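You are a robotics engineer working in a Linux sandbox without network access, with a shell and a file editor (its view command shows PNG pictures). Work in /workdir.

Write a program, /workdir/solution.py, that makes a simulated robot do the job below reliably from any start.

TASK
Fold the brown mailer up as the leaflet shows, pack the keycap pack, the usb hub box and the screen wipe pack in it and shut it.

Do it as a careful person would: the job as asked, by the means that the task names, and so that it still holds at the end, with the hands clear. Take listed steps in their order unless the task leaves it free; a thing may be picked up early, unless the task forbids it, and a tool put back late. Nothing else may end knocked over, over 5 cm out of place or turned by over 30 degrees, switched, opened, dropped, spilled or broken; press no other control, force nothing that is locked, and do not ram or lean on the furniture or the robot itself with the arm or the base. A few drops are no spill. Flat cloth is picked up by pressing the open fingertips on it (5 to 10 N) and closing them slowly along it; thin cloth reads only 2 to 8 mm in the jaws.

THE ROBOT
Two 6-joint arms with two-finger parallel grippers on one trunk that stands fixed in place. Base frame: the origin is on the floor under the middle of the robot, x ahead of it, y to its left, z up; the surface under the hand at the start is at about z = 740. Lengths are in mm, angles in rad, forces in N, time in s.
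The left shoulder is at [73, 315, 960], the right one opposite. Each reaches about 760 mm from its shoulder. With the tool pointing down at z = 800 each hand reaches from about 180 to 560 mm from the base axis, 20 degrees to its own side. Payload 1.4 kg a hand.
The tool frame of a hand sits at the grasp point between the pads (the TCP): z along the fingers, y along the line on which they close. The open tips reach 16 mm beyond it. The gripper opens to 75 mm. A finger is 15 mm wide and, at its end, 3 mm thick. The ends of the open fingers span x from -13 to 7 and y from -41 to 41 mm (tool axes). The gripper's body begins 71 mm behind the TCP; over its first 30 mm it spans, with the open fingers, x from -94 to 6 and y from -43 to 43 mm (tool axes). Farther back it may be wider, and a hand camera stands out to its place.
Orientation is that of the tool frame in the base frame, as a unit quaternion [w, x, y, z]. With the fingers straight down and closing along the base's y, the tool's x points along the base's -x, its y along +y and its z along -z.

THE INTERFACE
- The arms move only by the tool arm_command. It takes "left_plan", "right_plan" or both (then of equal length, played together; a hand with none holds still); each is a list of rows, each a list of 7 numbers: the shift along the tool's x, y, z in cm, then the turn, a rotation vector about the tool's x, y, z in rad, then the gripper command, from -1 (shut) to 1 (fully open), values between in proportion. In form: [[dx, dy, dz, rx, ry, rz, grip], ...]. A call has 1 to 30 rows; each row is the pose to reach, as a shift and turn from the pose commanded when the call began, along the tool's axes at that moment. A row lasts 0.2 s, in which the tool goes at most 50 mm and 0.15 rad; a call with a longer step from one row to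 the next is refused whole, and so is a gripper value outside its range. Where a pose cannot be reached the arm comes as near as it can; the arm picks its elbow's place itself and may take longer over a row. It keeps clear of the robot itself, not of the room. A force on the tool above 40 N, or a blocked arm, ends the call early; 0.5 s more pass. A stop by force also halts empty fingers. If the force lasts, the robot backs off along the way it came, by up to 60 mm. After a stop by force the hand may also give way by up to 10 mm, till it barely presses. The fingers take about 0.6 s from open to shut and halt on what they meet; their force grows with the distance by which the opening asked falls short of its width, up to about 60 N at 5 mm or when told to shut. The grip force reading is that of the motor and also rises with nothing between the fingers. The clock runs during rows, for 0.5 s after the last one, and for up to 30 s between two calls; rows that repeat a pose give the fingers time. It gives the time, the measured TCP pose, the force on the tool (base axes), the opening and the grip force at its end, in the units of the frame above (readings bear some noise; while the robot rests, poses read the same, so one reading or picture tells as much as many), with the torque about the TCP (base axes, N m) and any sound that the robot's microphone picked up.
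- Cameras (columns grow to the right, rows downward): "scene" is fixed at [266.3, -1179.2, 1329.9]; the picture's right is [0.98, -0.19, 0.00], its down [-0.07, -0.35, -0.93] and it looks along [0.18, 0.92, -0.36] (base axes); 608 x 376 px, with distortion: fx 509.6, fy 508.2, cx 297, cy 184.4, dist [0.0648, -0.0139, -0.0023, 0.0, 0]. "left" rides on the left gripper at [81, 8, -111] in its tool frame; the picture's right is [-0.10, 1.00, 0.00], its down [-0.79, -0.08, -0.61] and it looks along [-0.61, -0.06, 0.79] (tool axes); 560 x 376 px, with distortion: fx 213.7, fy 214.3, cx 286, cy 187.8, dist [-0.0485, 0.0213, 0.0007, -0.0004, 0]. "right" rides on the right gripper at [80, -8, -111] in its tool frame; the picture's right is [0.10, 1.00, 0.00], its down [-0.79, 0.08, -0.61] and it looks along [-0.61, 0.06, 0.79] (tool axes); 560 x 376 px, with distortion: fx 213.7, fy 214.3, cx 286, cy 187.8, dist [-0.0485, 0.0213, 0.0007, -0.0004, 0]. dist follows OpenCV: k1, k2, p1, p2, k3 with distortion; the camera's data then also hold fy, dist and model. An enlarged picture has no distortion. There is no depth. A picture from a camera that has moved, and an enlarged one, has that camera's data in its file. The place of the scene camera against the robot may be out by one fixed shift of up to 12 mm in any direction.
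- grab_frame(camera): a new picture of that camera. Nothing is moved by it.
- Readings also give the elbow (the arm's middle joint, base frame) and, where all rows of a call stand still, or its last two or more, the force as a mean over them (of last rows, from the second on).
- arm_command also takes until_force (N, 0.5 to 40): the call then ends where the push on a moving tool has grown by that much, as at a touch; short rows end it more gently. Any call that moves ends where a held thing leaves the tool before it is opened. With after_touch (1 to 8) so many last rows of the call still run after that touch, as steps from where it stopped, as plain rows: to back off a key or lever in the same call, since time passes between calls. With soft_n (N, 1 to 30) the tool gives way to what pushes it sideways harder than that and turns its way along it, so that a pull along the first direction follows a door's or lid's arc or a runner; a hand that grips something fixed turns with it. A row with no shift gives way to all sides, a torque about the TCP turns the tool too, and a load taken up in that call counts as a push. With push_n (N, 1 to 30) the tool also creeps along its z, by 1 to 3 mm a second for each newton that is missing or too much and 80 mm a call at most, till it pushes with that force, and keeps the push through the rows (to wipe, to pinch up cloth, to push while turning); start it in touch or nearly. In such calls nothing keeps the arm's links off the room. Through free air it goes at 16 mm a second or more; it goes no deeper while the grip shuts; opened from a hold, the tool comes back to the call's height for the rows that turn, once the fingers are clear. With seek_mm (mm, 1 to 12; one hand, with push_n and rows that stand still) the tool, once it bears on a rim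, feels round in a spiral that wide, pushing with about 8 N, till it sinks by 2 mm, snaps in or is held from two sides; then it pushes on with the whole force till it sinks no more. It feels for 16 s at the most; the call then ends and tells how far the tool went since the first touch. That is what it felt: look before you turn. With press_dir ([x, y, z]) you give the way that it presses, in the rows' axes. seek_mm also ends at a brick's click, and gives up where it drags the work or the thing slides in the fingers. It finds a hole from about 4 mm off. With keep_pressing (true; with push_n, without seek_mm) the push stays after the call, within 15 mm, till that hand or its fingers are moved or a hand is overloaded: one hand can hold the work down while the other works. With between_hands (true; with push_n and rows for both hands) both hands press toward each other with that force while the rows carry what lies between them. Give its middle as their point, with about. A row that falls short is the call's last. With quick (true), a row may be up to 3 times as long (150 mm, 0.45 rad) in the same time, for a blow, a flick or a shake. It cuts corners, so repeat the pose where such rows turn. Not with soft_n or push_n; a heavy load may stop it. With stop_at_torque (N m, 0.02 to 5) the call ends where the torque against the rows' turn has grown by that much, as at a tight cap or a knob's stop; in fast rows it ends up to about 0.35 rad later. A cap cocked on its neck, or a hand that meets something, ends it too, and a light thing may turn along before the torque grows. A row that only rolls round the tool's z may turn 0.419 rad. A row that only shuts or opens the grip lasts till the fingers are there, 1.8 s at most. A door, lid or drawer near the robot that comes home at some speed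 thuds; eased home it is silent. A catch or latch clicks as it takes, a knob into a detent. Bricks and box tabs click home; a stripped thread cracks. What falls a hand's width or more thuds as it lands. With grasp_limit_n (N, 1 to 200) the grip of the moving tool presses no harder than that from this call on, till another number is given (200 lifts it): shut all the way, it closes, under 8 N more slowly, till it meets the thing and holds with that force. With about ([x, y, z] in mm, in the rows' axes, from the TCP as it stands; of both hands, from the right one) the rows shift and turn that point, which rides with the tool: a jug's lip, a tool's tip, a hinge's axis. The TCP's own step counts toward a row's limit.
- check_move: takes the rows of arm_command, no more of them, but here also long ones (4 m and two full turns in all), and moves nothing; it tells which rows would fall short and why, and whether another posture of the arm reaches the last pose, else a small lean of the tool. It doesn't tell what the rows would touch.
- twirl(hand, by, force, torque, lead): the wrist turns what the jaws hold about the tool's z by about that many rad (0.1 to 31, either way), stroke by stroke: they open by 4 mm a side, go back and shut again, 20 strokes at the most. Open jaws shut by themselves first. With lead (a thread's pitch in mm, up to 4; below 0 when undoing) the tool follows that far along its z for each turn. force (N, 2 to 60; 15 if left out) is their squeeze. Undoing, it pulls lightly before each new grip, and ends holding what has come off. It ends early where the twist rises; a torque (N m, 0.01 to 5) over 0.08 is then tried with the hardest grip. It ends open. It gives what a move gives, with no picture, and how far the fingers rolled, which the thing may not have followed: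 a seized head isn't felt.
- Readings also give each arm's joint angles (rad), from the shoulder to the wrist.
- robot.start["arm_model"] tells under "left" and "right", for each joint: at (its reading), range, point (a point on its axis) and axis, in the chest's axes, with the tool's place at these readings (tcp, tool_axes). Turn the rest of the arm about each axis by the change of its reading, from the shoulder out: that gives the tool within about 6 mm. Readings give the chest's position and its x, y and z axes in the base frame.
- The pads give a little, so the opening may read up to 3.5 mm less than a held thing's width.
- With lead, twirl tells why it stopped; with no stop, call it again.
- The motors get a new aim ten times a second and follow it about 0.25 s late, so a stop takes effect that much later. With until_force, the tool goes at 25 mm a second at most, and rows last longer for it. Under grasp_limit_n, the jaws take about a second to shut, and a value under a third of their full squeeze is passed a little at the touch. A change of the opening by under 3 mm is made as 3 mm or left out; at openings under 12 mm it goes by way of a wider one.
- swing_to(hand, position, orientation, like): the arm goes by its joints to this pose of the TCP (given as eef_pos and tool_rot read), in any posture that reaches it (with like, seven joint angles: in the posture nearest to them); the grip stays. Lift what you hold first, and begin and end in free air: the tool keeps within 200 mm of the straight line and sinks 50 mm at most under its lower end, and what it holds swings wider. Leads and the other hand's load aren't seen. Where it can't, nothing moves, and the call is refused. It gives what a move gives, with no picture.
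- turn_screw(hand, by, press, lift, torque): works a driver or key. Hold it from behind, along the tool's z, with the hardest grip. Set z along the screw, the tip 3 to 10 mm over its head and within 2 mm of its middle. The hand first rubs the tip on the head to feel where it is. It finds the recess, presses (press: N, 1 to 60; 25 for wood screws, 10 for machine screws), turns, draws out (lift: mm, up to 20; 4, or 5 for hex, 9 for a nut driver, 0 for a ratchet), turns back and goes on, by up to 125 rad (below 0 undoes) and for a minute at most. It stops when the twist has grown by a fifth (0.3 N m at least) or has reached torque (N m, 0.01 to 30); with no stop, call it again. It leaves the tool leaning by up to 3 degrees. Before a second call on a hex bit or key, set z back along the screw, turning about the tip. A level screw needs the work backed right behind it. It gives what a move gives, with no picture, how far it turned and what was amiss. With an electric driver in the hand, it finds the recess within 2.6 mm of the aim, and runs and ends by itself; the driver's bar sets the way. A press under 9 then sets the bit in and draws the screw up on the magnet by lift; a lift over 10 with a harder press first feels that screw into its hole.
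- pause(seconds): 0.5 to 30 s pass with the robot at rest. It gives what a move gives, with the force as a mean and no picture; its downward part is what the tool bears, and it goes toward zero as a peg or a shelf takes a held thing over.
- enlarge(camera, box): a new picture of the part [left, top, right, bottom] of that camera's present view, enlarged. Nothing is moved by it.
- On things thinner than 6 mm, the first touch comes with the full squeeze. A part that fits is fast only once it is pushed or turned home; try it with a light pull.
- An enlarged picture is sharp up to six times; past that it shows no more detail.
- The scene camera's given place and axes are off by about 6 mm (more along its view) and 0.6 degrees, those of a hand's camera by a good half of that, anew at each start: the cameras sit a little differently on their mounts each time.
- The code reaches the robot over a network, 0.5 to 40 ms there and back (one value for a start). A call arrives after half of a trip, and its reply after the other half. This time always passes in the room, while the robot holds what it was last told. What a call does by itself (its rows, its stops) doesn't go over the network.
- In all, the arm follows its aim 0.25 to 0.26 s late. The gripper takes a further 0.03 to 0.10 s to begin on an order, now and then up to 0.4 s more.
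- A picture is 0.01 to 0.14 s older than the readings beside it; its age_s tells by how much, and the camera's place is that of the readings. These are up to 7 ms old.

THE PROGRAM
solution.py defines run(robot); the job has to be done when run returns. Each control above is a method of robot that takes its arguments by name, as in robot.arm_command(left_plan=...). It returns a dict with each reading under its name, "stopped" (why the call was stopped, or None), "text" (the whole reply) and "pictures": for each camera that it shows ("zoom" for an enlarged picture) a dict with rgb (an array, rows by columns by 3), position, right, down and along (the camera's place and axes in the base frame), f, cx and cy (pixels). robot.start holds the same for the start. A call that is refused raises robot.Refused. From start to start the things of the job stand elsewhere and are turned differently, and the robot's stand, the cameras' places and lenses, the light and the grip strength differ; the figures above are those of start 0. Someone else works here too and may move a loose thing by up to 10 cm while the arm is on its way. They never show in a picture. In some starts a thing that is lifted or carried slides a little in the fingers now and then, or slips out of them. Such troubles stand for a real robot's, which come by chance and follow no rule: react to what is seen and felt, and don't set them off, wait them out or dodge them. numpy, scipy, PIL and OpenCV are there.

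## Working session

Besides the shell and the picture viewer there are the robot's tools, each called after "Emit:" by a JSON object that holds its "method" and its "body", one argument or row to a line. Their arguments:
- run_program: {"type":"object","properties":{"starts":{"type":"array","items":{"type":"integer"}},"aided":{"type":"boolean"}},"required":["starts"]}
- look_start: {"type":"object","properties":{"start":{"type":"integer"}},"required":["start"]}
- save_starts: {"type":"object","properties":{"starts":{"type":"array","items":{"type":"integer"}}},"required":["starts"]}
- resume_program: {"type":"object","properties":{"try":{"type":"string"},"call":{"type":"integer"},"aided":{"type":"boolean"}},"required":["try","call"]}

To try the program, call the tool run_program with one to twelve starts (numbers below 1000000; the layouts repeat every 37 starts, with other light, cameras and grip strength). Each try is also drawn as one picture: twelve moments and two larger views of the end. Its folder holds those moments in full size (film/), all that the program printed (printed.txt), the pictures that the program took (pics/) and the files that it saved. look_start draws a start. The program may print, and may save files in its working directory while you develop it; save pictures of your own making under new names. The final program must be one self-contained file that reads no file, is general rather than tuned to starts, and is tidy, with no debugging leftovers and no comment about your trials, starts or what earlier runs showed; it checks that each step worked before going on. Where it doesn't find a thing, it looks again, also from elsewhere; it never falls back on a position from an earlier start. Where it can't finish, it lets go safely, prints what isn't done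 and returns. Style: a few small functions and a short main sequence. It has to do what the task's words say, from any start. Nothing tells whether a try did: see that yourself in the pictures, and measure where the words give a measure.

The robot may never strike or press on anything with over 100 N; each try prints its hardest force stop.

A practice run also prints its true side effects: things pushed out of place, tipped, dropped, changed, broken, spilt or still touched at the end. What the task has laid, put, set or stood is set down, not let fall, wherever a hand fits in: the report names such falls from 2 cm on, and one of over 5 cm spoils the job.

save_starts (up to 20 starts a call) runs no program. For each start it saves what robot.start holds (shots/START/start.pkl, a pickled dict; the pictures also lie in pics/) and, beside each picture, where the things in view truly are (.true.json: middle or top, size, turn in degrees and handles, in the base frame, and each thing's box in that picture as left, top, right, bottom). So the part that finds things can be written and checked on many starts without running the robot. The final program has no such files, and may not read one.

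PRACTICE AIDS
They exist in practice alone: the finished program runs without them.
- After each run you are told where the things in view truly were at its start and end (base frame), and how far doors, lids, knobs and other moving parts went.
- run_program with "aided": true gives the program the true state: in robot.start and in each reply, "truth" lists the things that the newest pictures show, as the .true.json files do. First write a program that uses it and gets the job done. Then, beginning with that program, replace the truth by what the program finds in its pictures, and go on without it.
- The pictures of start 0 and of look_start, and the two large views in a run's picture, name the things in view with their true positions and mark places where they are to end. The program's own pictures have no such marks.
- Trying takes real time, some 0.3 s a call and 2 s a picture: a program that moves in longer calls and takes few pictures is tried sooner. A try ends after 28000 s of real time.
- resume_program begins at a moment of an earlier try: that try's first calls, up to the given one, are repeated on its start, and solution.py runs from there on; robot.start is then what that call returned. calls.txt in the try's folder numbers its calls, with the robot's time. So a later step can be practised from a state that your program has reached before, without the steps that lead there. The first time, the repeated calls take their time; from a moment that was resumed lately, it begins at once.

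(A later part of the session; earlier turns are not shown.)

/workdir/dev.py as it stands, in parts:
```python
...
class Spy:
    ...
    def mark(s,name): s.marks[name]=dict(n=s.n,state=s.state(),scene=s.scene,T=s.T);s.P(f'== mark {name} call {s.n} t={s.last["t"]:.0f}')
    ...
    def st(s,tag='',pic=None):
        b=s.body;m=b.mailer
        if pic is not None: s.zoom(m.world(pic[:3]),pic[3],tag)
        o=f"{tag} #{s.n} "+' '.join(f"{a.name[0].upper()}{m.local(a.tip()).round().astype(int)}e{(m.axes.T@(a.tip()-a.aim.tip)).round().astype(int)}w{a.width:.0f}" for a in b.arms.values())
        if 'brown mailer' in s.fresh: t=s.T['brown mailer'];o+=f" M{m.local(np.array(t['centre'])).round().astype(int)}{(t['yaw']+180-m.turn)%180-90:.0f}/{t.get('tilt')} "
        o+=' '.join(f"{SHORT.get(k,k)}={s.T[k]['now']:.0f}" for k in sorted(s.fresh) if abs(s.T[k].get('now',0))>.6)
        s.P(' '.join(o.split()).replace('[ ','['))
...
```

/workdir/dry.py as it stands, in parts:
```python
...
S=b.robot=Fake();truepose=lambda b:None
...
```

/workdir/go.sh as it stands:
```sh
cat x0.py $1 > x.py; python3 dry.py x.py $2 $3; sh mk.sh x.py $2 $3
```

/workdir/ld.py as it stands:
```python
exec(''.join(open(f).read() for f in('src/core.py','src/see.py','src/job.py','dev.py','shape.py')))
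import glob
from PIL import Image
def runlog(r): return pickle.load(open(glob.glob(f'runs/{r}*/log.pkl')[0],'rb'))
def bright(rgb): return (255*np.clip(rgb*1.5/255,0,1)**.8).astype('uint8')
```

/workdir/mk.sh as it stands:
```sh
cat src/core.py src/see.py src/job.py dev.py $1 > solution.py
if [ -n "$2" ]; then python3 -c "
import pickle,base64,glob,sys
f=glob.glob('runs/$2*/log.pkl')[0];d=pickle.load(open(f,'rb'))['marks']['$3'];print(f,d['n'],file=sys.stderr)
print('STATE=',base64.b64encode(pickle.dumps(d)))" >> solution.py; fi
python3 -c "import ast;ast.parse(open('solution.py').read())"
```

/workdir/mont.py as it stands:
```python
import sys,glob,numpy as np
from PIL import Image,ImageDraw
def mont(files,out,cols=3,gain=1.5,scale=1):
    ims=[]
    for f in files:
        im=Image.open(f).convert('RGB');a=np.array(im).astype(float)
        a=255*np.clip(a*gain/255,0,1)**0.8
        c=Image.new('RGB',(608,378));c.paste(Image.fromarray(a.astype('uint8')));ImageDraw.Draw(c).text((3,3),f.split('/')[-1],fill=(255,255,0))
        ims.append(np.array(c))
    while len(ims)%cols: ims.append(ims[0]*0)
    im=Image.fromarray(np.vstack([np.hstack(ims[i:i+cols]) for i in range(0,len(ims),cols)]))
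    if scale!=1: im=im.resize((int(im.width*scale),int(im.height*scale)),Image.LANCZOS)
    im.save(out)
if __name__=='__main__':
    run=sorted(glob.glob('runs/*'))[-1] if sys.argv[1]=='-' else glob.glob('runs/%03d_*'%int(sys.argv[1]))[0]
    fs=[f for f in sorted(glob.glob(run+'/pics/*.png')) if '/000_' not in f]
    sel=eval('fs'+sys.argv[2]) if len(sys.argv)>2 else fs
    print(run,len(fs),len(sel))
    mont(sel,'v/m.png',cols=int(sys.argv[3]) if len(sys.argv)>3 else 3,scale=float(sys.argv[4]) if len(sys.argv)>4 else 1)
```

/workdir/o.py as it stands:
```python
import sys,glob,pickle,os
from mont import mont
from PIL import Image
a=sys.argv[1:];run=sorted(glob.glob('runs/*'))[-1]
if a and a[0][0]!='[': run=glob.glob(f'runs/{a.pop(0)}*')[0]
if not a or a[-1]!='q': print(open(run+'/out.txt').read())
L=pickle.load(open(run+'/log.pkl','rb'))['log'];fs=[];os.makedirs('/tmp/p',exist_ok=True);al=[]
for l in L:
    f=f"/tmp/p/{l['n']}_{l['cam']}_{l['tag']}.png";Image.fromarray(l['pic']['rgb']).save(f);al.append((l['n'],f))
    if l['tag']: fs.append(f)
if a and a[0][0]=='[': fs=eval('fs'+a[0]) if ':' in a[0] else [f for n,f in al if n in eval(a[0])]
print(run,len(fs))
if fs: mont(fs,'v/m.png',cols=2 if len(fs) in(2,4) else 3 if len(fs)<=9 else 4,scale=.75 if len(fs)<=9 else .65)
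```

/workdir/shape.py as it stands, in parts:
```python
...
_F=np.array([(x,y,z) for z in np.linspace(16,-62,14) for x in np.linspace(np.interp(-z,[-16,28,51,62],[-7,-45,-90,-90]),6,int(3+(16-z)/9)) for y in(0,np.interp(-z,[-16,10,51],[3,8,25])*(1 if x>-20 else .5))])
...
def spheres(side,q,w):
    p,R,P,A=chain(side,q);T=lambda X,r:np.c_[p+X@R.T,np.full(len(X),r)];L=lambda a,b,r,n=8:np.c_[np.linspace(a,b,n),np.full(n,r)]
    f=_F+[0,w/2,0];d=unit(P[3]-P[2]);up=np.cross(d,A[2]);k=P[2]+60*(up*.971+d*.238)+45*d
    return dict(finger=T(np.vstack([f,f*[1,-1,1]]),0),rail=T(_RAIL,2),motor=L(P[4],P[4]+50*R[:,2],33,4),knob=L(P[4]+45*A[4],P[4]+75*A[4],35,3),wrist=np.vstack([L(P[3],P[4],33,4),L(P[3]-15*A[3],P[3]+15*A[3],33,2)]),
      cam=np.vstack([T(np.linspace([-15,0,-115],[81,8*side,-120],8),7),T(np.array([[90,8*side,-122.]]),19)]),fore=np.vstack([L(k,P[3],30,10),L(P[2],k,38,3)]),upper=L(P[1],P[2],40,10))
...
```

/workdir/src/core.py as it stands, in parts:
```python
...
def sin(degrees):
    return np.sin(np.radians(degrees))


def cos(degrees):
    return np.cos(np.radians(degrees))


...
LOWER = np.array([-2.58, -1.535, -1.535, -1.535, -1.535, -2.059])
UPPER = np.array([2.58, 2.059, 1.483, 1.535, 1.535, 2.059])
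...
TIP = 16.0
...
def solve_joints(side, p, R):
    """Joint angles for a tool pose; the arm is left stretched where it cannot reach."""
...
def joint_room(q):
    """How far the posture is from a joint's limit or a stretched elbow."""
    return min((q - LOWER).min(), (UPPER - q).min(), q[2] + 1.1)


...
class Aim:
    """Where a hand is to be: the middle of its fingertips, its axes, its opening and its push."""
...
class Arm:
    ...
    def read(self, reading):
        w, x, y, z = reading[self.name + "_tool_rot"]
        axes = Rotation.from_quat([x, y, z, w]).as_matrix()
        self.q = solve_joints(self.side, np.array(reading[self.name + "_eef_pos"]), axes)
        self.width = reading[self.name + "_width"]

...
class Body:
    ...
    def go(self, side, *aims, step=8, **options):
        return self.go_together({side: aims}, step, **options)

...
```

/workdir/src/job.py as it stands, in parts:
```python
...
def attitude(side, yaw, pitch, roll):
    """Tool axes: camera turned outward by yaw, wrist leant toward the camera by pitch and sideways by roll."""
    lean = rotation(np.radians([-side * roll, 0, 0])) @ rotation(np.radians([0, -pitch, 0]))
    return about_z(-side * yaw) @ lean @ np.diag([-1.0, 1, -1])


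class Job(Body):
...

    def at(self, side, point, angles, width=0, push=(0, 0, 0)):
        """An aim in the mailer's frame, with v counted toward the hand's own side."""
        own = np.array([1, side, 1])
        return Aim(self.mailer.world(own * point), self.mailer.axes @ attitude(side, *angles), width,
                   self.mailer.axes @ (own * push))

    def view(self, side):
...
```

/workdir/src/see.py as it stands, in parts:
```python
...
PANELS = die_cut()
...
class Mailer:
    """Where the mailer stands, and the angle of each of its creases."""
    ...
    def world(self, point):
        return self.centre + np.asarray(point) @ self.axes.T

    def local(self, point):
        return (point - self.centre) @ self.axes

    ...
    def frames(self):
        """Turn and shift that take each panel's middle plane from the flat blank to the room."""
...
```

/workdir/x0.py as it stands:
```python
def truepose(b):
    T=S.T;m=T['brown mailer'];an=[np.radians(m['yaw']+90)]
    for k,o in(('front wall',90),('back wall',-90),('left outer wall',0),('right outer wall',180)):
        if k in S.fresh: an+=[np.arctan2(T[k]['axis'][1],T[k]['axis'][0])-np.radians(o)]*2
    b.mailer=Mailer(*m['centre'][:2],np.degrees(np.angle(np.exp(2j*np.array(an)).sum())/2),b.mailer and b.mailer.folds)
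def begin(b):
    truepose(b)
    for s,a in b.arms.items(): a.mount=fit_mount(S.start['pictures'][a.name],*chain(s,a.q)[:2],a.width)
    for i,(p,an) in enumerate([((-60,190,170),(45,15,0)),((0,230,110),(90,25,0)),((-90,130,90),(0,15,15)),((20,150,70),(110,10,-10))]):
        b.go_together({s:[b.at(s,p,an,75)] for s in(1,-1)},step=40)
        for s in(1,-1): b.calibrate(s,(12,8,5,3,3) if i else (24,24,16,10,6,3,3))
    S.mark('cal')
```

View /workdir/v/leaf.png

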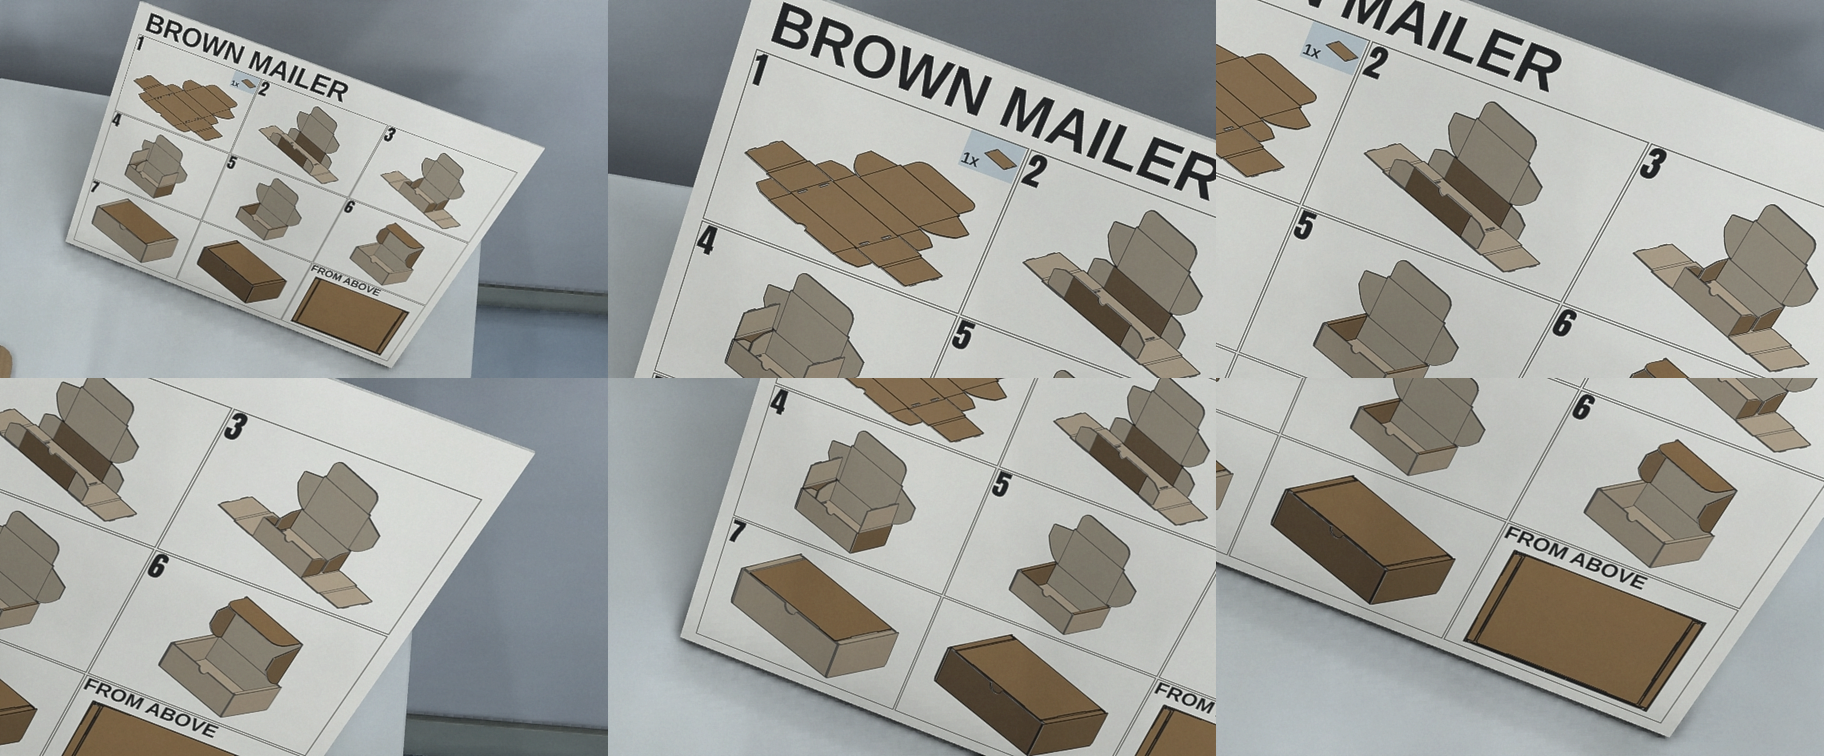

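```bash
cd /workdir && python3 -c "
import json,glob
T={}
for c in ['scene','left','right']:
  for t in json.load(open(f'shots/14/pics/000_{c}.true.json'))['things']: T[t['name']]=t
for t in T.values(): print({k:v for k,v in t.items() if k!='box'})
" | cut -c1-400; python3 o.py 020 | tail -40
```

```text
{'name': 'brown mailer', 'centre': [391.0, -1.0, 741.0], 'size': [186.0, 113.0, 3.0], 'yaw': -85.0, 'tilt': 0, 'foot_top_z': [740.0, 743.0]}
{'name': 'keycap pack', 'centre': [450.0, 319.0, 749.0], 'size': [70.0, 45.0, 18.0], 'yaw': -15.0, 'tilt': 0, 'foot_top_z': [740.0, 758.0]}
{'name': 'brown mailer inside', 'top': [395.0, -1.0, 743.0], 'size': [142.0, 86.0], 'yaw': -85.0}
{'name': 'usb hub box', 'centre': [552.0, 203.0, 749.0], 'size': [90.0, 40.0, 18.0], 'yaw': -135.0, 'tilt': 0, 'foot_top_z': [740.0, 758.0]}
{'name': 'screen wipe pack', 'centre': [459.0, -332.0, 748.0], 'size': [75.0, 50.0, 16.0], 'yaw': -82.0, 'tilt': 0, 'foot_top_z': [740.0, 756.0]}
{'name': 'brown mailer right front ear', 'centre': [314.0, -123.0, 741.0], 'handles': [[320.0, -142.0, 741.0]], 'moves': 'turns', 'axis': [-1.0, -0.08, 0.0], 'pivot': [310.0, -98.0, 741.0], 'now': -0.0, 'shut_open': [90.0, 0.0]}
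{'name': 'brown mailer right outer wall', 'centre': [402.0, -126.0, 741.0], 'moves': 'turns', 'axis': [-1.0, -0.08, 0.0], 'pivot': [399.0, -94.0, 741.0], 'now': -0.0, 'shut_open': [90.0, 0.0]}
{'name': 'brown mailer front wall', 'centre': [304.0, -9.0, 741.0], 'moves': 'turns', 'axis': [-0.08, 1.0, 0.0], 'pivot': [335.0, -6.0, 741.0], 'now': -0.0, 'shut_open': [90.0, 0.0]}
{'name': 'brown mailer right wall top', 'centre': [404.0, -161.0, 741.0], 'moves': 'turns', 'axis': [-1.0, -0.08, 0.0], 'pivot': [404.0, -157.0, 741.0], 'now': 0.0, 'shut_open': [90.0, 0.0]}
{'name': 'brown mailer right inner wall', 'centre': [407.0, -195.0, 741.0], 'handles': [[409.0, -218.0, 741.0]], 'moves': 'turns', 'axis': [-1.0, -0.08, 0.0], 'pivot': [405.0, -164.0, 741.0], 'now': 0.0, 'shut_open': [90.0, 0.0]}
{'name': 'brown mailer right back ear', 'centre': [487.0, -109.0, 741.0], 'handles': [[485.0, -128.0, 741.0]], 'moves': 'turns', 'axis': [-1.0, -0.08, 0.0], 'pivot': [487.0, -84.0, 741.0], 'now': 0.0, 'shut_open': [90.0, 0.0]}
{'name': 'brown mailer back wall', 'centre': [479.0, 6.0, 741.0], 'moves': 'turns', 'axis': [0.08, -1.0, 0.0], 'pivot': [447.0, 3.0, 741.0], 'now': -0.0, 'shut_open': [90.0, 0.0]}
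{'name': 'brown mailer left front ear', 'centre': [295.0, 106.0, 741.0], 'handles': [[297.0, 126.0, 741.0]], 'moves': 'turns', 'axis': [1.0, 0.08, 0.0], 'pivot': [295.0, 81.0, 741.0], 'now': -0.0, 'shut_open': [90.0, 0.0]}
{'name': 'brown mailer left outer wall', 'centre': [381.0, 123.0, 741.0], 'moves': 'turns', 'axis': [1.0, 0.08, 0.0], 'pivot': [383.0, 92.0, 741.0], 'now': -0.0, 'shut_open': [90.0, 0.0]}
{'name': 'brown mailer right lid wing', 'centre': [574.0, -92.0, 741.0], 'handles': [[587.0, -113.0, 741.0]], 'moves': 'turns', 'axis': [-1.0, -0.08, 0.0], 'pivot': [570.0, -69.0, 741.0], 'now': 0.0, 'shut_open': [90.0, 0.0]}
{'name': 'brown mailer left wall top', 'centre': [378.0, 158.0, 741.0], 'moves': 'turns', 'axis': [1.0, 0.08, 0.0], 'pivot': [378.0, 154.0, 741.0], 'now': 0.0, 'shut_open': [90.0, 0.0]}
pad2 in #18 L[19 -5 5]e[-6 0 -1]w0 R[-99 -32 4]e[0 -2 -1]w40 M[0 0 1]0/0
up #19 L[19 -5 5]e[-6 0 -1]w0 R[-99 -32 5]e[0 -2 -1]w40 M[0 0 1]0/0 F=1
up6 #20 L[19 -5 5]e[-6 0 -1]w0 R[-99 -32 10]e[0 -2 -1]w40 M[0 0 1]0/0 F=5
up12 #22 L[19 -5 5]e[-6 0 -1]w0 R[-89 -24 23]e[9 6 6]w40 M[0 0 1]0/0 F=1
up18 #23 L[19 -5 5]e[-6 0 -1]w0 R[-85 -25 30]e[11 5 6]w40 M[0 0 1]0/0 F=1
wait #24 L[19 -4 5]e[-6 1 -1]w0 R[-83 -23 32]e[13 7 8]w40 M[0 0 1]0/0 F=1
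rel #25 L[19 -4 5]e[-6 1 -1]w0 R[-112 -30 24]e[3 0 0]w40 M[0 0 1]0/0 F=1
pad3 in #28 L[19 -5 5]e[-6 0 -1]w0 R[-98 -31 4]e[1 -1 0]w40 M[0 0 1]0/0
up #29 L[19 -5 5]e[-6 0 -1]w0 R[-98 -31 7]e[1 -1 0]w40 M[0 0 1]0/0 F=2
up6 #30 L[19 -5 5]e[-6 0 -1]w0 R[-98 -31 10]e[1 -1 -1]w40 M[0 0 1]0/0 F=5
up12 #32 L[19 -5 5]e[-6 0 -1]w0 R[-86 -23 26]e[12 7 9]w40 M[0 0 1]0/0
up18 #33 L[19 -5 5]e[-6 0 -1]w0 R[-81 -21 31]e[15 9 7]w40 M[0 0 1]0/0
wait #34 L[19 -4 5]e[-6 1 -1]w0 R[-81 -21 31]e[15 9 7]w40 M[0 -1 1]0/0
rel #35 L[19 -4 5]e[-6 1 -1]w0 R[-111 -28 25]e[4 2 0]w40 M[0 -1 1]0/0
pad5 in #38 L[20 -4 5]e[-5 0 -1]w0 R[-97 -30 5]e[2 0 0]w40 M[0 0 1]0/0
up #39 L[20 -4 5]e[-5 0 -1]w0 R[-97 -30 6]e[2 0 0]w41 M[0 0 1]0/0 F=2
up6 #40 L[20 -4 5]e[-5 0 -1]w0 R[-97 -29 10]e[2 1 -1]w40 M[0 0 1]0/0 F=5
up12 #42 L[20 -4 5]e[-5 0 -1]w0 R[-97 -29 15]e[1 1 -3]w40 M[0 0 1]0/0 F=9
up18 #43 L[20 -4 5]e[-5 0 -1]w0 R[-72 -20 37]e[24 10 13]w40 M[0 0 1]0/0
wait #44 L[20 -4 5]e[-5 0 -1]w0 R[-72 -20 37]e[24 10 13]w40 M[0 0 1]0/0
rel #45 L[20 -4 5]e[-5 0 -1]w0 R[-106 -27 25]e[9 3 1]w40 M[0 0 1]0/0
out3 in #48 L[19 -4 5]e[-6 0 -1]w0 R[-120 -33 1]e[2 -3 -1]w0 M[0 0 1]0/0
up #49 L[19 -4 5]e[-6 0 -1]w0 R[-120 -33 3]e[2 -3 -1]w0 M[0 0 1]0/0 F=2
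up6 #50 L[19 -4 5]e[-6 0 -1]w0 R[-120 -32 8]e[2 -2 -1]w0 M[0 0 1]0/0 F=5
up12 #52 L[20 -4 5]e[-5 0 -1]w0 R[-109 -23 23]e[11 7 8]w0 M[0 0 1]0/0 F=1
up18 #53 L[20 -4 5]e[-5 0 -1]w0 R[-104 -20 29]e[15 10 8]w0 M[0 0 1]0/0 F=1
wait #54 L[20 -4 5]e[-5 0 -1]w0 R[-104 -20 29]e[15 10 8]w0 M[0 0 1]0/0 F=1
rel #55 L[20 -4 5]e[-5 0 -1]w0 R[-133 -26 24]e[5 4 2]w0 M[0 0 1]0/0 F=1
out5 in #58 L[20 -4 5]e[-5 0 -1]w0 R[-120 -29 2]e[2 1 0]w0 M[0 0 1]0/0
up #59 L[20 -4 5]e[-5 0 -1]w0 R[-119 -29 4]e[3 1 0]w0 M[0 0 1]0/0 F=2
up6 #60 L[20 -4 5]e[-5 0 -1]w0 R[-119 -29 7]e[2 1 -1]w0 M[0 0 1]0/0 F=6
up12 #62 L[20 -4 5]e[-5 0 -1]w0 R[-118 -29 14]e[3 1 -1]w0 M[0 0 1]0/0
up18 #63 L[20 -4 5]e[-5 0 -1]w0 R[-95 -19 31]e[24 11 10]w0 M[0 0 1]0/0
wait #64 L[20 -4 5]e[-5 0 -1]w0 R[-95 -19 31]e[24 11 10]w0 M[0 0 1]0/0
rel #65 L[20 -4 5]e[-5 0 -1]w0 R[-128 -26 25]e[10 4 3]w0 M[0 0 1]0/0

runs/020_start14 10
```

```bash
cd /workdir && cat t1.py t2.py t3.py; python3 -c "
from PIL import Image
for f in ('tab','tile','tile2'): print(Image.open(f'v/{f}.png').size)"
```

```text
from vis0 import *
import sys
def ortho(p,x0=0,x1=1000,y0=-750,y1=750,res=5):
    X,Y=np.meshgrid(np.arange(x1,x0,-res),np.arange(y1,y0,-res),indexing='ij');P=np.stack([X,Y,0*X+740.],-1)
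    d=(P-p['position'])@camR(p);u=proj(p,P).astype(np.float32);ok=(d[...,2]>10)&(abs(d[...,0]/d[...,2])<1.5)&(abs(d[...,1]/d[...,2])<1.1)
    u[~ok]=-9
    return cv2.remap(p['rgb'],u[...,0],u[...,1],cv2.INTER_LINEAR)
ims=[]
for s in range(37):
    st=pickle.load(open(f'shots/{s}/start.pkl','rb'));o=[ortho(st['pictures'][c]).astype(float) for c in('scene','left','right')]
    o=[x*150/np.percentile(x[x.sum(2)>0],80) for x in o];k=np.argmax([x.sum(2) for x in o],0);im=np.choose(k[...,None],o).clip(0,255).astype('uint8').copy()
    for y in(300,-300): cv2.circle(im,(int((750-y)/5),int((1000-60)/5)),96,(255,0,0),1)
    cv2.putText(im,str(s),(3,14),0,.5,(255,255,0),1);ims.append(im)
while len(ims)%6: ims.append(ims[0]*0)
Image.fromarray(np.vstack([np.hstack(ims[i:i+6]) for i in range(0,len(ims),6)])).save('v/tab.png')
exec(open('src/core.py').read()+open('src/see.py').read())
import pickle,vis0
np.set_printoptions(precision=2,suppress=True,linewidth=200)
CAM={'left':([81,9.3,-111],[-.49643,-.54753,1.60171]),'right':([80.4,-8.2,-110.5],[-.53342,-.48378,1.41539])}
E=[]
for s in range(37):
    st=pickle.load(open(f'shots/{s}/start.pkl','rb'))
    for side in(1,-1):
        a=Arm(side,st);h=a.name;p,R=chain(side,a.q)[:2];e,A=fit_mount(st['pictures'][h],p,R,75.1)
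        cp,cR=vis0.fit_fingers(st['pictures'][h],np.array(CAM[h][0]),rotation(CAM[h][1]),75.1)[:2]
        T=np.array([0,0,16]);E.append([*(e-cp),*rotvec(A@cR.T)*1000,*(A.T@(T-e)-cR.T@(T-cp))])
print(np.mean(E,0),np.std(E,0),abs(np.array(E)).max(0),len(EDGE_POINT),abs(a.q-vis0.to_a(h,st[h+'_joint angles'])).max())
exec(open('ctl0.py').read().split('KP=')[0].replace('chain(h','vis0.chain(h'));print(grav(h,a.q),statics(-1,a.q)[1])
from ld import *
ims=[]
for r,i in(('019',0),('018',0)):
    l=[l for l in runlog(r)['log'] if l['cam']=='scene'][i];st=loads(l['state']);v=View(l['pic']);im=bright(l['pic']['rgb']).copy();im0=im.copy()
    fit_camera(v,st['mailer'],(40,24,16,8));Z=[]
    for s,a in st['arms'].items():
        sp=spheres(s,solve_joints(s,*a.pose()),a.width);Z.append(spheres(s,a.q,a.width))
        for k,X in sp.items():
          if k in('knob','fore'):
            for x,px in zip(X,v.project(X[:,:3])): cv2.circle(im,tuple(px.astype(int).tolist()),int(x[3]*v.focal[0]/np.linalg.norm(x[:3]-v.eye)),(255,255*(s>0),0),1)
    print(gap(*Z));ims.append(im)
ims.append(np.array(Image.open(sorted(glob.glob('runs/019*/film/*'))[-1]).convert('RGB')))
Image.fromarray(np.hstack([cv2.resize(i,(608,378)) for i in ims])).save('v/m.png')
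(1800, 1400)
(1800, 1100)
(1800, 1100)
```

View /workdir/v/tab.png

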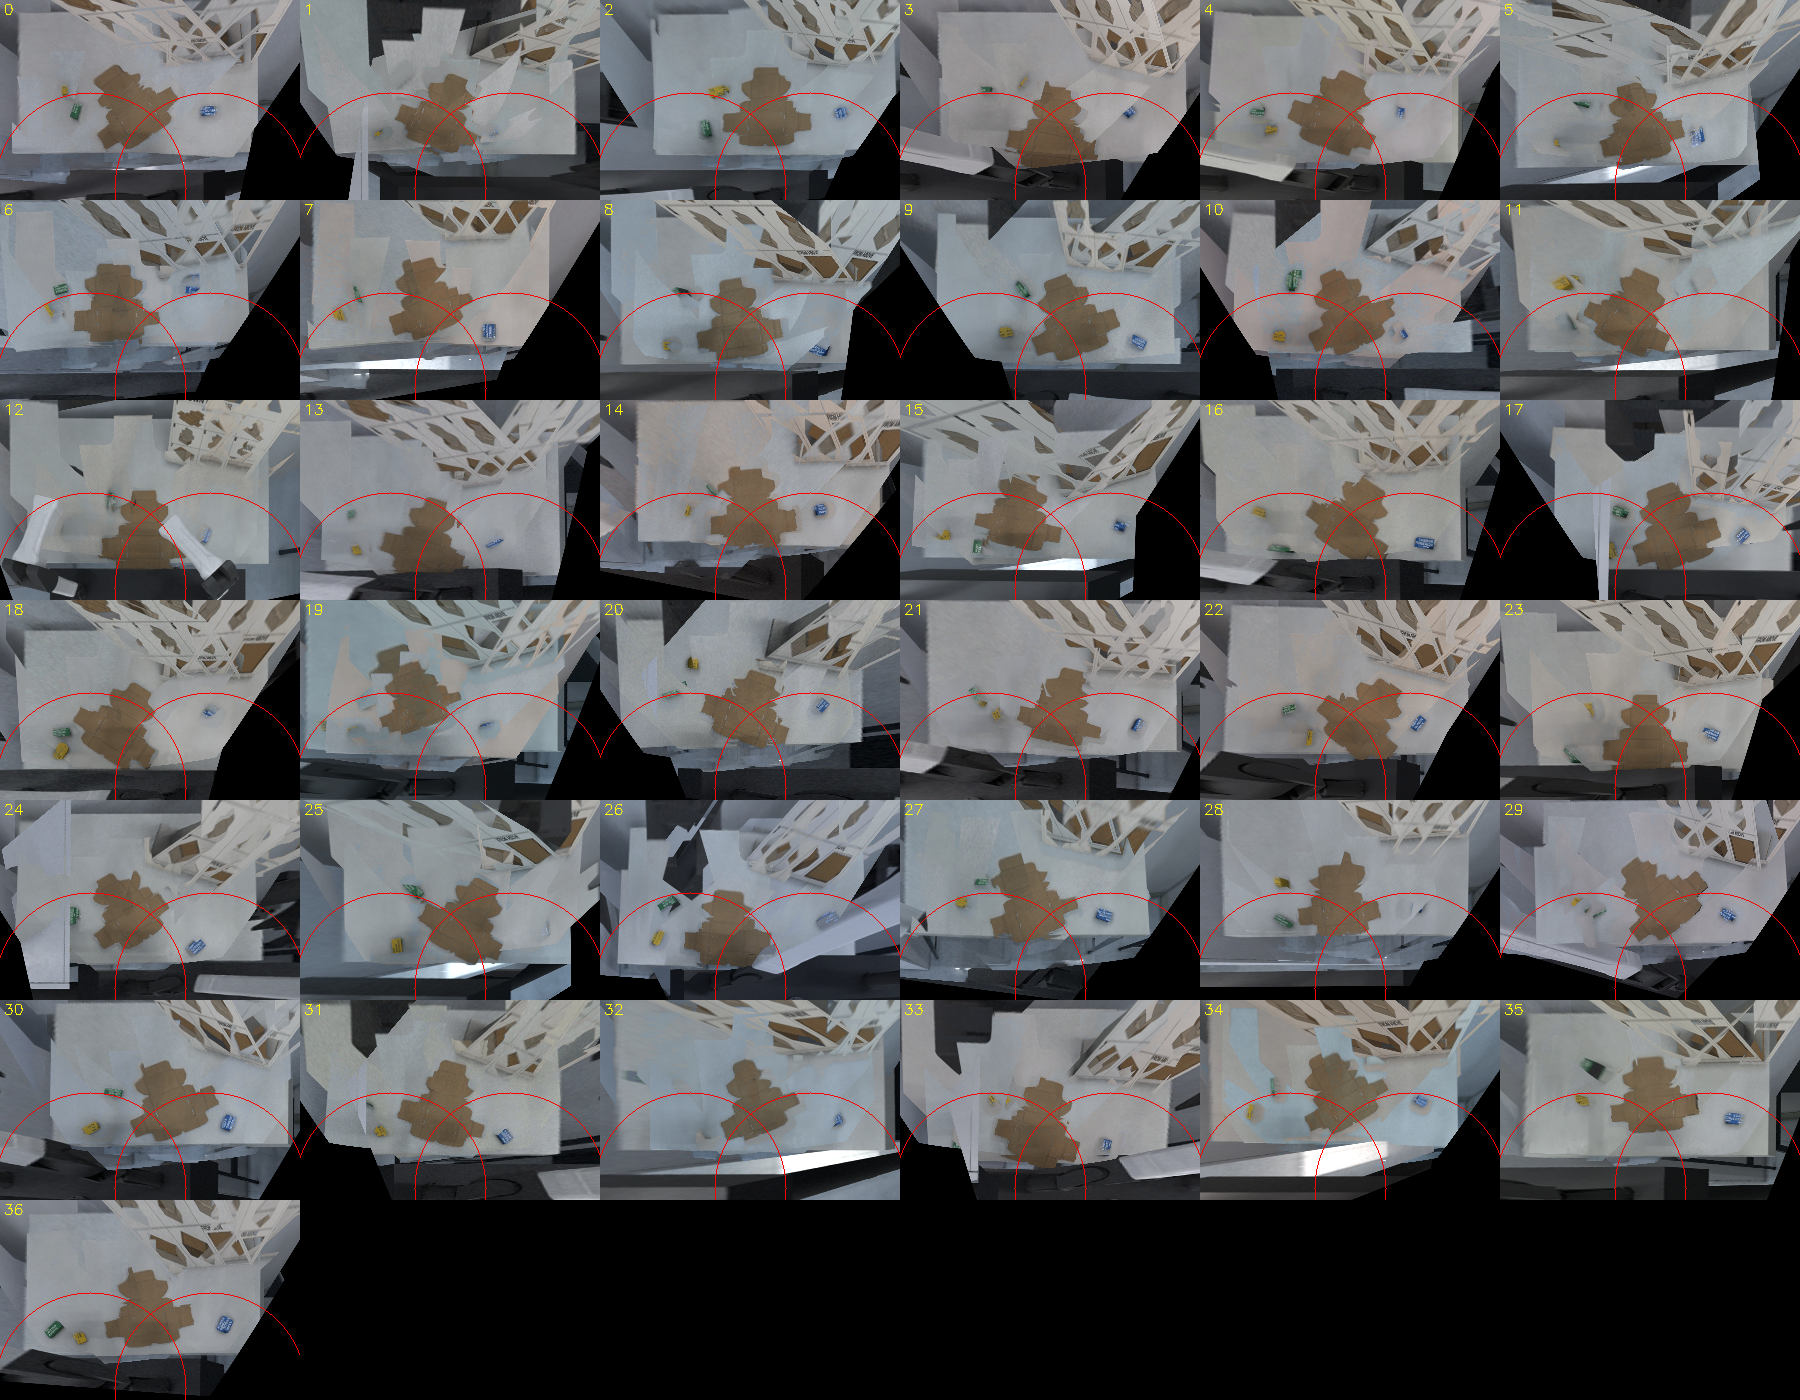

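```bash
cd /workdir
cat > opt.py <<'E'
from ld import *
from scipy.optimize import minimize
from scipy.spatial.distance import cdist
DT=[]
for n,pn in PANELS.items():
    im=np.full((700,700),255,np.uint8);cv2.fillPoly(im,[np.int32(np.round(pn[3]))[:,::-1]+[350,250]],0);DT.append(cv2.distanceTransform(im,cv2.DIST_L2,5))
DT=np.array(DT);NAMES=list(PANELS)
import ld
FD=np.tile(16-ld._F[:,2],2)
def pgap(X,fr):
    R,t=fr;L=np.einsum('pnj,pjk->pnk',X[None,:,:3]-t[:,None],R)
    i=np.clip(L[...,0].round().astype(int)+250,0,699);j=np.clip(L[...,1].round().astype(int)+350,0,699)
    return np.hypot(DT[np.arange(len(DT))[:,None],i,j],L[...,2])-X[:,3]-1.5
def F(**k):
    d=dict.fromkeys(PANELS,0.);M=dict(fe='front ear',be='back ear',o='outer',t='top',i='inner',w='wing')
    for n,a in k.items():
        if n in PANELS: d[n]=a
        elif n in M: d[M[n],1]=d[M[n],-1]=a
        else: d[M[n[1:]],1 if n[0]=='l' else -1]=a
    return d
def margins(m,fr,hands,skip=20):
    out=[];Z={}
    for s,(pt,an,w) in hands.items():
        R=m.axes@attitude(s,*an);p=m.world(np.array(pt)*[1,s,1])-TIP*R[:,2];q=solve_joints(s,p,R)
        out.append((joint_room(q)*100-5,f'room{s}j{np.argmin(np.r_[np.minimum(q-LOWER,UPPER-q),q[2]+1.1])}'));Z[s]=z=spheres(s,q,w)
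        for k,X in z.items():
            if k=='upper': continue
            sc=1
            if k=='finger': X=X[FD>skip];sc=np.maximum(1,70/FD[FD>skip])
            g=pgap(X,fr)*sc;out.append((g.min(),f'{k}{s}-{NAMES[g.min(1).argmin()]}'))
            out.append((((X[:,2]-X[:,3]-740)*sc).min()-5,f'{k}{s}-table'))
            out.append(((np.hypot(np.clip(X[:,0]-130,0,None),np.clip(abs(X[:,2]-870)-22,0,None))-X[:,3]).min()-8,f'{k}{s}-platform'))
    if len(Z)==2:
        A,B=(np.vstack([X[::3] if k in('finger','rail') else X for k,X in z.items() if k!='upper']) for z in Z.values());out.append(((cdist(A[:,:3],B[:,:3])-A[:,3:]-B[:,3]).min()-12,'arms'))
    return out
CANON=[(360,10,3),(385,-10,-3)]
def best(frames,x0,bounds=None,poses=CANON,cap=25,pull=.02,tries=2,skip=20):
    """frames(x)->[(folds,{side:(pt,angles,width)})]"""
    x0=np.array(x0,float);MS=[[(m,m.frames()) for m in(Mailer(*p,f) for p in poses)] for f,_ in frames(x0)]
    def allm(x): return [(g,f'{i}:{n}') for i,(ms,(_,h)) in enumerate(zip(MS,frames(x))) for m,fr in ms for g,n in margins(m,fr,h,skip)]
    def res(x): return np.r_[np.clip(cap-np.array([g for g,_ in allm(x)]),0,None)**1.5,(x-x0)*pull*10]
    bounds=np.array(bounds or [(v-90,v+90) for v in x0],float).T;bounds[1]+=1e-3;r=None;rng=np.random.default_rng(0)
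    for t in range(tries):
        s=np.clip(x0+rng.normal(0,15,len(x0))*(t>0),*bounds)
        f=least_squares(lambda y:res(y-1000),s+1000,bounds=bounds+1000,diff_step=1e-3,max_nfev=25,x_scale=10.)
        if r is None or f.cost<r.cost: r=f
    x=(r.x-1000).round() if tries else x0;w={}
    for g,n in sorted(allm(x)): w.setdefault(n,round(g))
    print(x.astype(int).tolist(),list(w.items())[:6]);return x
def onback(A,r,v,off=5): return (56.5+r*cos(A)+off*sin(A),v,1.5+r*sin(A)-off*cos(A))
def onfront(A,r,v,off=5): return (-56.5-r*cos(A)-off*sin(A),v,1.5+r*sin(A)-off*cos(A))
E
cat > p1.py <<'E'
from opt import *
P=[(290,10,3),(395,-10,-3),(395,10,3)]
# friction lift at wing rear edge
best(lambda x:[(F(back=A,lid=5*(A>0)),{-1:(onback(A+3*(A>0),162,100,0),(x[0],x[1],0),0),1:((-30,0,5),x[2:5],0)}) for A in(0,20,40)],[70,30,90,25,0],poses=P,skip=40)
# first pass
for r in(55,100):
  best(lambda x:[(F(back=A,lid=3),{-1:(onback(A,r,70),x[0:3] if A<30 else x[3:6] if A>70 else (x[0:3]+x[3:6])/2,0),1:((-30,0,5),x[6:9],0)}) for A in(18,50,80,110)],[30,10,50,30,10,50,90,25,-10],poses=P)
  best(lambda x:[(F(back=A,lid=3),{-1:(onback(A,r,70),x[0:3] if A<100 else x[3:6],0),1:((0,175,5),(90,x[6],0),75)}) for A in(55,90,125,155)],[30,10,50,30,10,50,30],poses=P)
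E
time python3 p1.py
```

```text
[68, 40, 90, 25, 0] [('0:room-1j6', 24), ('0:cam-1-table', 25), ('1:room-1j6', 33), ("0:finger-1-('wing', -1)", 45), ('0:finger-1-table', 45), ("1:finger-1-('wing', -1)", 53)]
[-7, 9, 52, 10, 0, 24, 73, 35, -20] [("1:finger-1-('wing', -1)", -4), ('2:rail-1-lid', -3), ("2:finger-1-('wing', -1)", -2), ("1:rail-1-('wing', -1)", -2), ("0:finger-1-('wing', -1)", -1), ('3:knob1-tuck', 0)]
[22, 10, 60, 30, 10, 50, 42] [("0:rail-1-('wing', -1)", -3), ("0:finger-1-('wing', -1)", -2), ("1:finger-1-('wing', -1)", 2), ("1:rail-1-('wing', -1)", 6), ("0:motor-1-('wing', -1)", 9), ('0:room-1j6', 14)]
[39, 24, 37, 20, 10, 76, 98, 7, -25] [('0:room-1j6', -24), ('1:room-1j6', -24), ("1:finger-1-('wing', -1)", -3), ("1:rail-1-('wing', -1)", 2), ('3:knob1-tuck', 3), ("2:finger-1-('wing', -1)", 4)]
[31, 18, 64, 30, 10, 50, 43] [('0:room-1j6', -24), ("0:finger-1-('wing', -1)", -4), ("0:rail-1-('wing', -1)", 1), ("1:finger-1-('wing', -1)", 9), ("1:rail-1-('wing', -1)", 14), ("0:motor-1-('wing', -1)", 20)]
real	1m22.474s
user	1m22.258s
sys	0m0.192s
```

```bash
cd /workdir && python3 - <<'E'
s=open('src/job.py').read()
s=s.replace('''    def at(self, side, point, angles, width=0, push=(0, 0, 0)):
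        """An aim in the mailer's frame, with v counted toward the hand's own side."""
        own = np.array([1, side, 1])
        return Aim(self.mailer.world(own * point), self.mailer.axes @ attitude(side, *angles), width,
                   self.mailer.axes @ (own * push))
''','''    def at(self, side, point, angles, width=0, push=(0, 0, 0), finger=0):
        """An aim in the mailer's frame, with v counted toward the hand's own side; `finger` picks one fingertip."""
        own, axes = np.array([1, side, 1]), self.mailer.axes @ attitude(side, *angles)
        return Aim(self.mailer.world(own * point) - finger * side * width / 2 * axes[:, 1], axes, width,
                   self.mailer.axes @ (own * push))
''')
open('src/job.py','w').write(s)
s=open('opt.py').read()
s=s.replace("for s,(pt,an,w) in hands.items():","for s,(pt,an,w,*fg) in hands.items():").replace("-TIP*R[:,2];q","-TIP*R[:,2]-sum(fg)*s*w/2*R[:,1];q")
open('opt.py','w').write(s)
E
cat > p1.py <<'E'
from opt import *
P=[(290,10,3),(395,-10,-3),(395,10,3)]
H=((-30,0,5),(90,28,-10),0)
best(lambda x:[(F(back=A,lid=5*(A>0)),{-1:(onback(A+3*(A>0),160,100,0),(x[0],x[1],4-.3*A),70,1),1:H}) for A in(0,35,70)],[70,35],poses=P,skip=40,tries=1)
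best(lambda x:[(F(back=A,lid=5),{-1:(onback(A+3,152,100,12),(x[0],x[1],35-A),70,1),1:((-30,0,5),x[2:5],0)}) for A in(30,60,90)],[70,35,90,28,-10],skip=40,tries=1)
best(lambda x:[(F(back=A,lid=5),{-1:(onback(A+3,150,100,5),(x[0],x[1],-50),70,1),**({1:((-30,0,5),x[2:5],0)} if A<110 else {})}) for A in(105,130,160)],[70,35,90,28,-10],skip=40,tries=1)
E
time python3 p1.py
```

```text
[81, 43] [('2:arms', 17), ('0:cam-1-table', 19), ('0:room-1j6', 19), ('0:finger-1-table', 40), ("0:finger-1-('wing', -1)", 44), ('2:finger-1-tuck', 49)]
[78, 43, 102, 31, -17] [('2:arms', 24), ('2:knob1-tuck', 26), ('2:room-1j2', 26), ("0:finger-1-('wing', -1)", 30), ("1:finger-1-('wing', -1)", 34), ("2:finger-1-('wing', -1)", 37)]
[125, 37, 78, 41, -24] [('2:room-1j2', -4), ('0:room-1j5', -3), ('2:wrist-1-platform', 2), ('2:finger-1-table', 3), ('1:room-1j5', 4), ('2:fore-1-platform', 7)]
real	0m6.419s
user	0m6.334s
sys	0m0.164s
```

```bash
cd /workdir && cat > p1.py <<'E'
from opt import *
for l in(35,45):
  best(lambda x:[(F(back=A,lid=5),{-1:(onback(A+3,143,95,5),(x[0],x[1],max(-l,24-A)),0),**({1:((-30,0,5),x[2:5],0)} if A<110 else {})}) for A in(30,70,105,130,160)],[90,45,90,28,-10],skip=40,tries=1)
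E
time python3 p1.py
cat > x3.py <<'E'
def back(A,r,v,off=0): return (56.5+r*cos(A)+off*sin(A),v,1.5+r*sin(A)-off*cos(A))
def test(b):
    at=b.at;s=-1;H=(90,35,-20)
    b.go(s,at(s,(200,130,60),(78,42,4),70),step=30)
    b.go(1,at(1,(-30,0,30),H,0),step=30);b.go(1,at(1,(-30,0,6),H,0),at(1,(-30,0,6),H,0,(0,0,-14)))
    def P(A,r,R,T,off=0): return at(s,back(A,r,100+(r-160)*.37,off),(78,42,4-.3*A),70,(-R*.93*cos(A)-T*sin(A),-R*.37,-R*.93*sin(A)+T*cos(A)),1)
    b.go(s,P(0,170,0,0,-25),step=30)
    b.go(s,P(0,170,0,0),P(0,170,0,-2),P(0,160,2,-2),P(0,160,5,-1),step=5);S.st('in',[216,-100,10,40])
    for a in([1,3],[6,10],[15,20,25,30],[35,40,45,50],[55,60,65,70]):
        b.go(s,*[P(A,160,5,1) for A in a],step=4);S.st(f'up{a[-1]}',[120,-50,70,130])
    b.go(s,P(70,160,0,0),P(70,185,0,0),step=4);S.st('rel',[120,-50,70,130]);S.mark('p1')
E
sh go.sh x3.py 017_start14 cal
```

```text
[109, 33, 76, 30, -24] [('4:room-1j2', 12), ('0:room-1j6', 19), ('2:finger-1-tuck', 19), ('2:knob1-tuck', 21), ('3:finger-1-tuck', 22), ('2:arms', 22)]
[115, 23, 79, 32, -25] [('4:room-1j2', 1), ('0:room-1j6', 13), ('3:finger-1-tuck', 13), ('4:rail-1-platform', 15), ('4:wrist-1-platform', 19), ('4:motor-1-platform', 20)]
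real	0m11.231s
user	0m11.256s
sys	0m0.140s
Traceback (most recent call last):
  File "/workdir/dry.py", line 53, in <module>
    DRY=True;test(b)
             ~~~~^^^
  File "x", line 16, in test
    if g<best[0]: best=(round(g),k,n)
  File "<string>", line 228, in go
  File "<string>", line 239, in go_together
sol.Trouble: the right arm does not reach
runs/017_start14/log.pkl 12
```

Emit:
{"method": "resume_program", "body": {
  "try": "017_start14",
  "call": 12,
  "aided": true
}}

```text
start 14: the program ran to its end; ended at 10 s after 1 calls; force stops 0; side effects: none; picture: runs/022_start14/film.png
truly, at the start (base frame, mm): brown mailer middle [391.0, -1.0, 741.0], turned -85.0 degrees; keycap pack middle [450.0, 319.0, 749.0], turned -15.0 degrees; brown mailer inside top [395.0, -1.0, 743.0], turned -85.0 degrees; usb hub box middle [552.0, 203.0, 749.0], turned -135.0 degrees; screen wipe pack middle [459.0, -332.0, 748.0], turned -82.0 degrees; brown mailer right front ear middle [314.0, -123.0, 741.0], turned to -0.0 degrees (shut 90.0, open 0.0); brown mailer right outer wall middle [402.0, -126.0, 741.0], turned to -0.0 degrees (shut 90.0, open 0.0); brown mailer front wall middle [304.0, -9.0, 741.0], turned to -0.0 degrees (shut 90.0, open 0.0); brown mailer right wall top middle [404.0, -161.0, 741.0], turned to 0.0 degrees (shut 90.0, open 0.0); brown mailer right inner wall middle [407.0, -195.0, 741.0], turned to 0.0 degrees (shut 90.0, open 0.0); brown mailer right back ear middle [487.0, -109.0, 741.0], turned to 0.0 degrees (shut 90.0, open 0.0); brown mailer back wall middle [479.0, 6.0, 741.0], turned to -0.0 degrees (shut 90.0, open 0.0); brown mailer left front ear middle [295.0, 106.0, 741.0], turned to -0.0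 degrees (shut 90.0, open 0.0); brown mailer left outer wall middle [381.0, 123.0, 741.0], turned to -0.0 degrees (shut 90.0, open 0.0); brown mailer right lid wing middle [574.0, -92.0, 741.0], turned to 0.0 degrees (shut 90.0, open 0.0); brown mailer left wall top middle [378.0, 158.0, 741.0], turned to 0.0 degrees (shut 90.0, open 0.0)
truly, at the end (base frame, mm): brown mailer middle [391.0, -1.0, 741.0], turned -85.0 degrees; keycap pack middle [450.0, 319.0, 749.0], turned -15.0 degrees; brown mailer inside top [395.0, -1.0, 743.0], turned -85.0 degrees; usb hub box middle [552.0, 203.0, 749.0], turned -135.0 degrees; screen wipe pack middle [459.0, -332.0, 748.0], turned -82.0 degrees; brown mailer left wall top middle [378.0, 158.0, 741.0], turned to 0.0 degrees (shut 90.0, open 0.0); brown mailer right wall top middle [404.0, -161.0, 741.0], turned to 0.0 degrees (shut 90.0, open 0.0); brown mailer left outer wall middle [381.0, 123.0, 741.0], turned to -0.0 degrees (shut 90.0, open 0.0); brown mailer right outer wall middle [402.0, -126.0, 741.0], turned to -0.0 degrees (shut 90.0, open 0.0); brown mailer left inner wall middle [375.0, 192.0, 741.0], turned to 0.0 degrees (shut 90.0, open 0.0); brown mailer right inner wall middle [407.0, -195.0, 741.0], turned to 0.0 degrees (shut 90.0, open 0.0); brown mailer left back ear middle [468.0, 120.0, 741.0], turned to 0.0 degrees (shut 90.0, open 0.0); brown mailer right back ear middle [487.0, -109.0, 741.0], turned to 0.0 degrees (shut 90.0, open 0.0); brown mailer left front ear middle [295.0, 106.0, 741.0], turned to -0.0 degrees (shut 90.0, open 0.0); brown mailer right front ear middle [314.0, -123.0, 741.0], turned to -0.0 degrees (shut 90.0, open 0.0); brown mailer left lid wing middle [556.0, 118.0,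 741.0], turned to 0.0 degrees (shut 90.0, open 0.0)
truly, parts that move: brown mailer right front ear turns from 90 (shut) to 0 (open) degrees: -0 at the start, -0 to -0 on the way, -0 at the end; brown mailer right outer wall turns from 90 (shut) to 0 (open) degrees: -0 at the start, -0 to -0 on the way, -0 at the end; brown mailer front wall turns from 90 (shut) to 0 (open) degrees: -0 at the start, -0 to -0 on the way, -0 at the end; brown mailer right wall top turns from 90 (shut) to 0 (open) degrees: 0 at the start, 0 to 0 on the way, 0 at the end; brown mailer right inner wall turns from 90 (shut) to 0 (open) degrees: 0 at the start, 0 to 0 on the way, 0 at the end; brown mailer right back ear turns from 90 (shut) to 0 (open) degrees: 0 at the start, 0 to 0 on the way, 0 at the end; brown mailer back wall turns from 90 (shut) to 0 (open) degrees: -0 at the start, -0 to -0 on the way, -0 at the end; brown mailer left front ear turns from 90 (shut) to 0 (open) degrees: -0 at the start, -0 to -0 on the way, -0 at the end
```

```bash
cd /workdir && python3 o.py
```

```text
Traceback (most recent call last):
  File "solution.py", line 513, in run
    S.body=b;test(b)
             ~~~~^^^
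  File "solution.py", line 531, in test
    b.go(s,at(s,(200,130,60),(78,42,4),70),step=30)
    ~~~~^^^^^^^^^^^^^^^^^^^^^^^^^^^^^^^^^^^^^^^^^^^
  File "solution.py", line 228, in go
    return self.go_together({side: aims}, step, **options)
           ~~~~~~~~~~~~~~~~^^^^^^^^^^^^^^^^^^^^^^^^^^^^^^^
  File "solution.py", line 239, in go_together
    raise Trouble(f"the {self.arms[side].name} arm does not reach")
sol.Trouble: the right arm does not reach

fail #13 L[17 150 69]e[-3 0 -1]w75 R[18 -151 70]e[-2 -1 0]w75 M[0 0 1]0/0

runs/022_start14 1
```

```bash
cd /workdir && sed -i 's/s=-1;H/s=1;H/; s/(200,130,60)/(170,130,60)/; s/b.go(1,at(1,(-30,0,30),H,0),step=30);b.go(1,at(1,(-30,0,6),H,0),at(1,/b.go(-s,at(-s,(-30,0,30),H,0),step=30);b.go(-s,at(-s,(-30,0,6),H,0),at(-s,/; s/\[216,-100/[216,100/' x3.py && sh go.sh x3.py 017_start14 cal; python3 - <<'E'
exec(open('/workdir/ld.py').read())
m=Mailer(391,-1,5);print(m.local(np.array([552,203,749.])))
for an in((78,42,4),(60,42,4),(60,30,4),(50,45,4),(70,50,4),(70,42,0)):
    R=attitude(1,*an)
    print(an,max(x for x in range(300,800,2) if joint_room(solve_joints(1,np.array([x,100,742])-16*R[:,2]-35*R[:,1],R))>0)-226)
E
```

```text
[178.2 189.2   9. ]
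(78, 42, 4) 416
(60, 42, 4) 452
(60, 30, 4) 412
(50, 45, 4) 474
(70, 50, 4) 452
(70, 42, 0) 448runs/017_start14/log.pkl 12
```

```bash
cd /workdir && sed -i 's/(78,42,/(62,36,/g' x3.py && sh go.sh x3.py 017_start14 cal
```

```text
runs/017_start14/log.pkl 12
```

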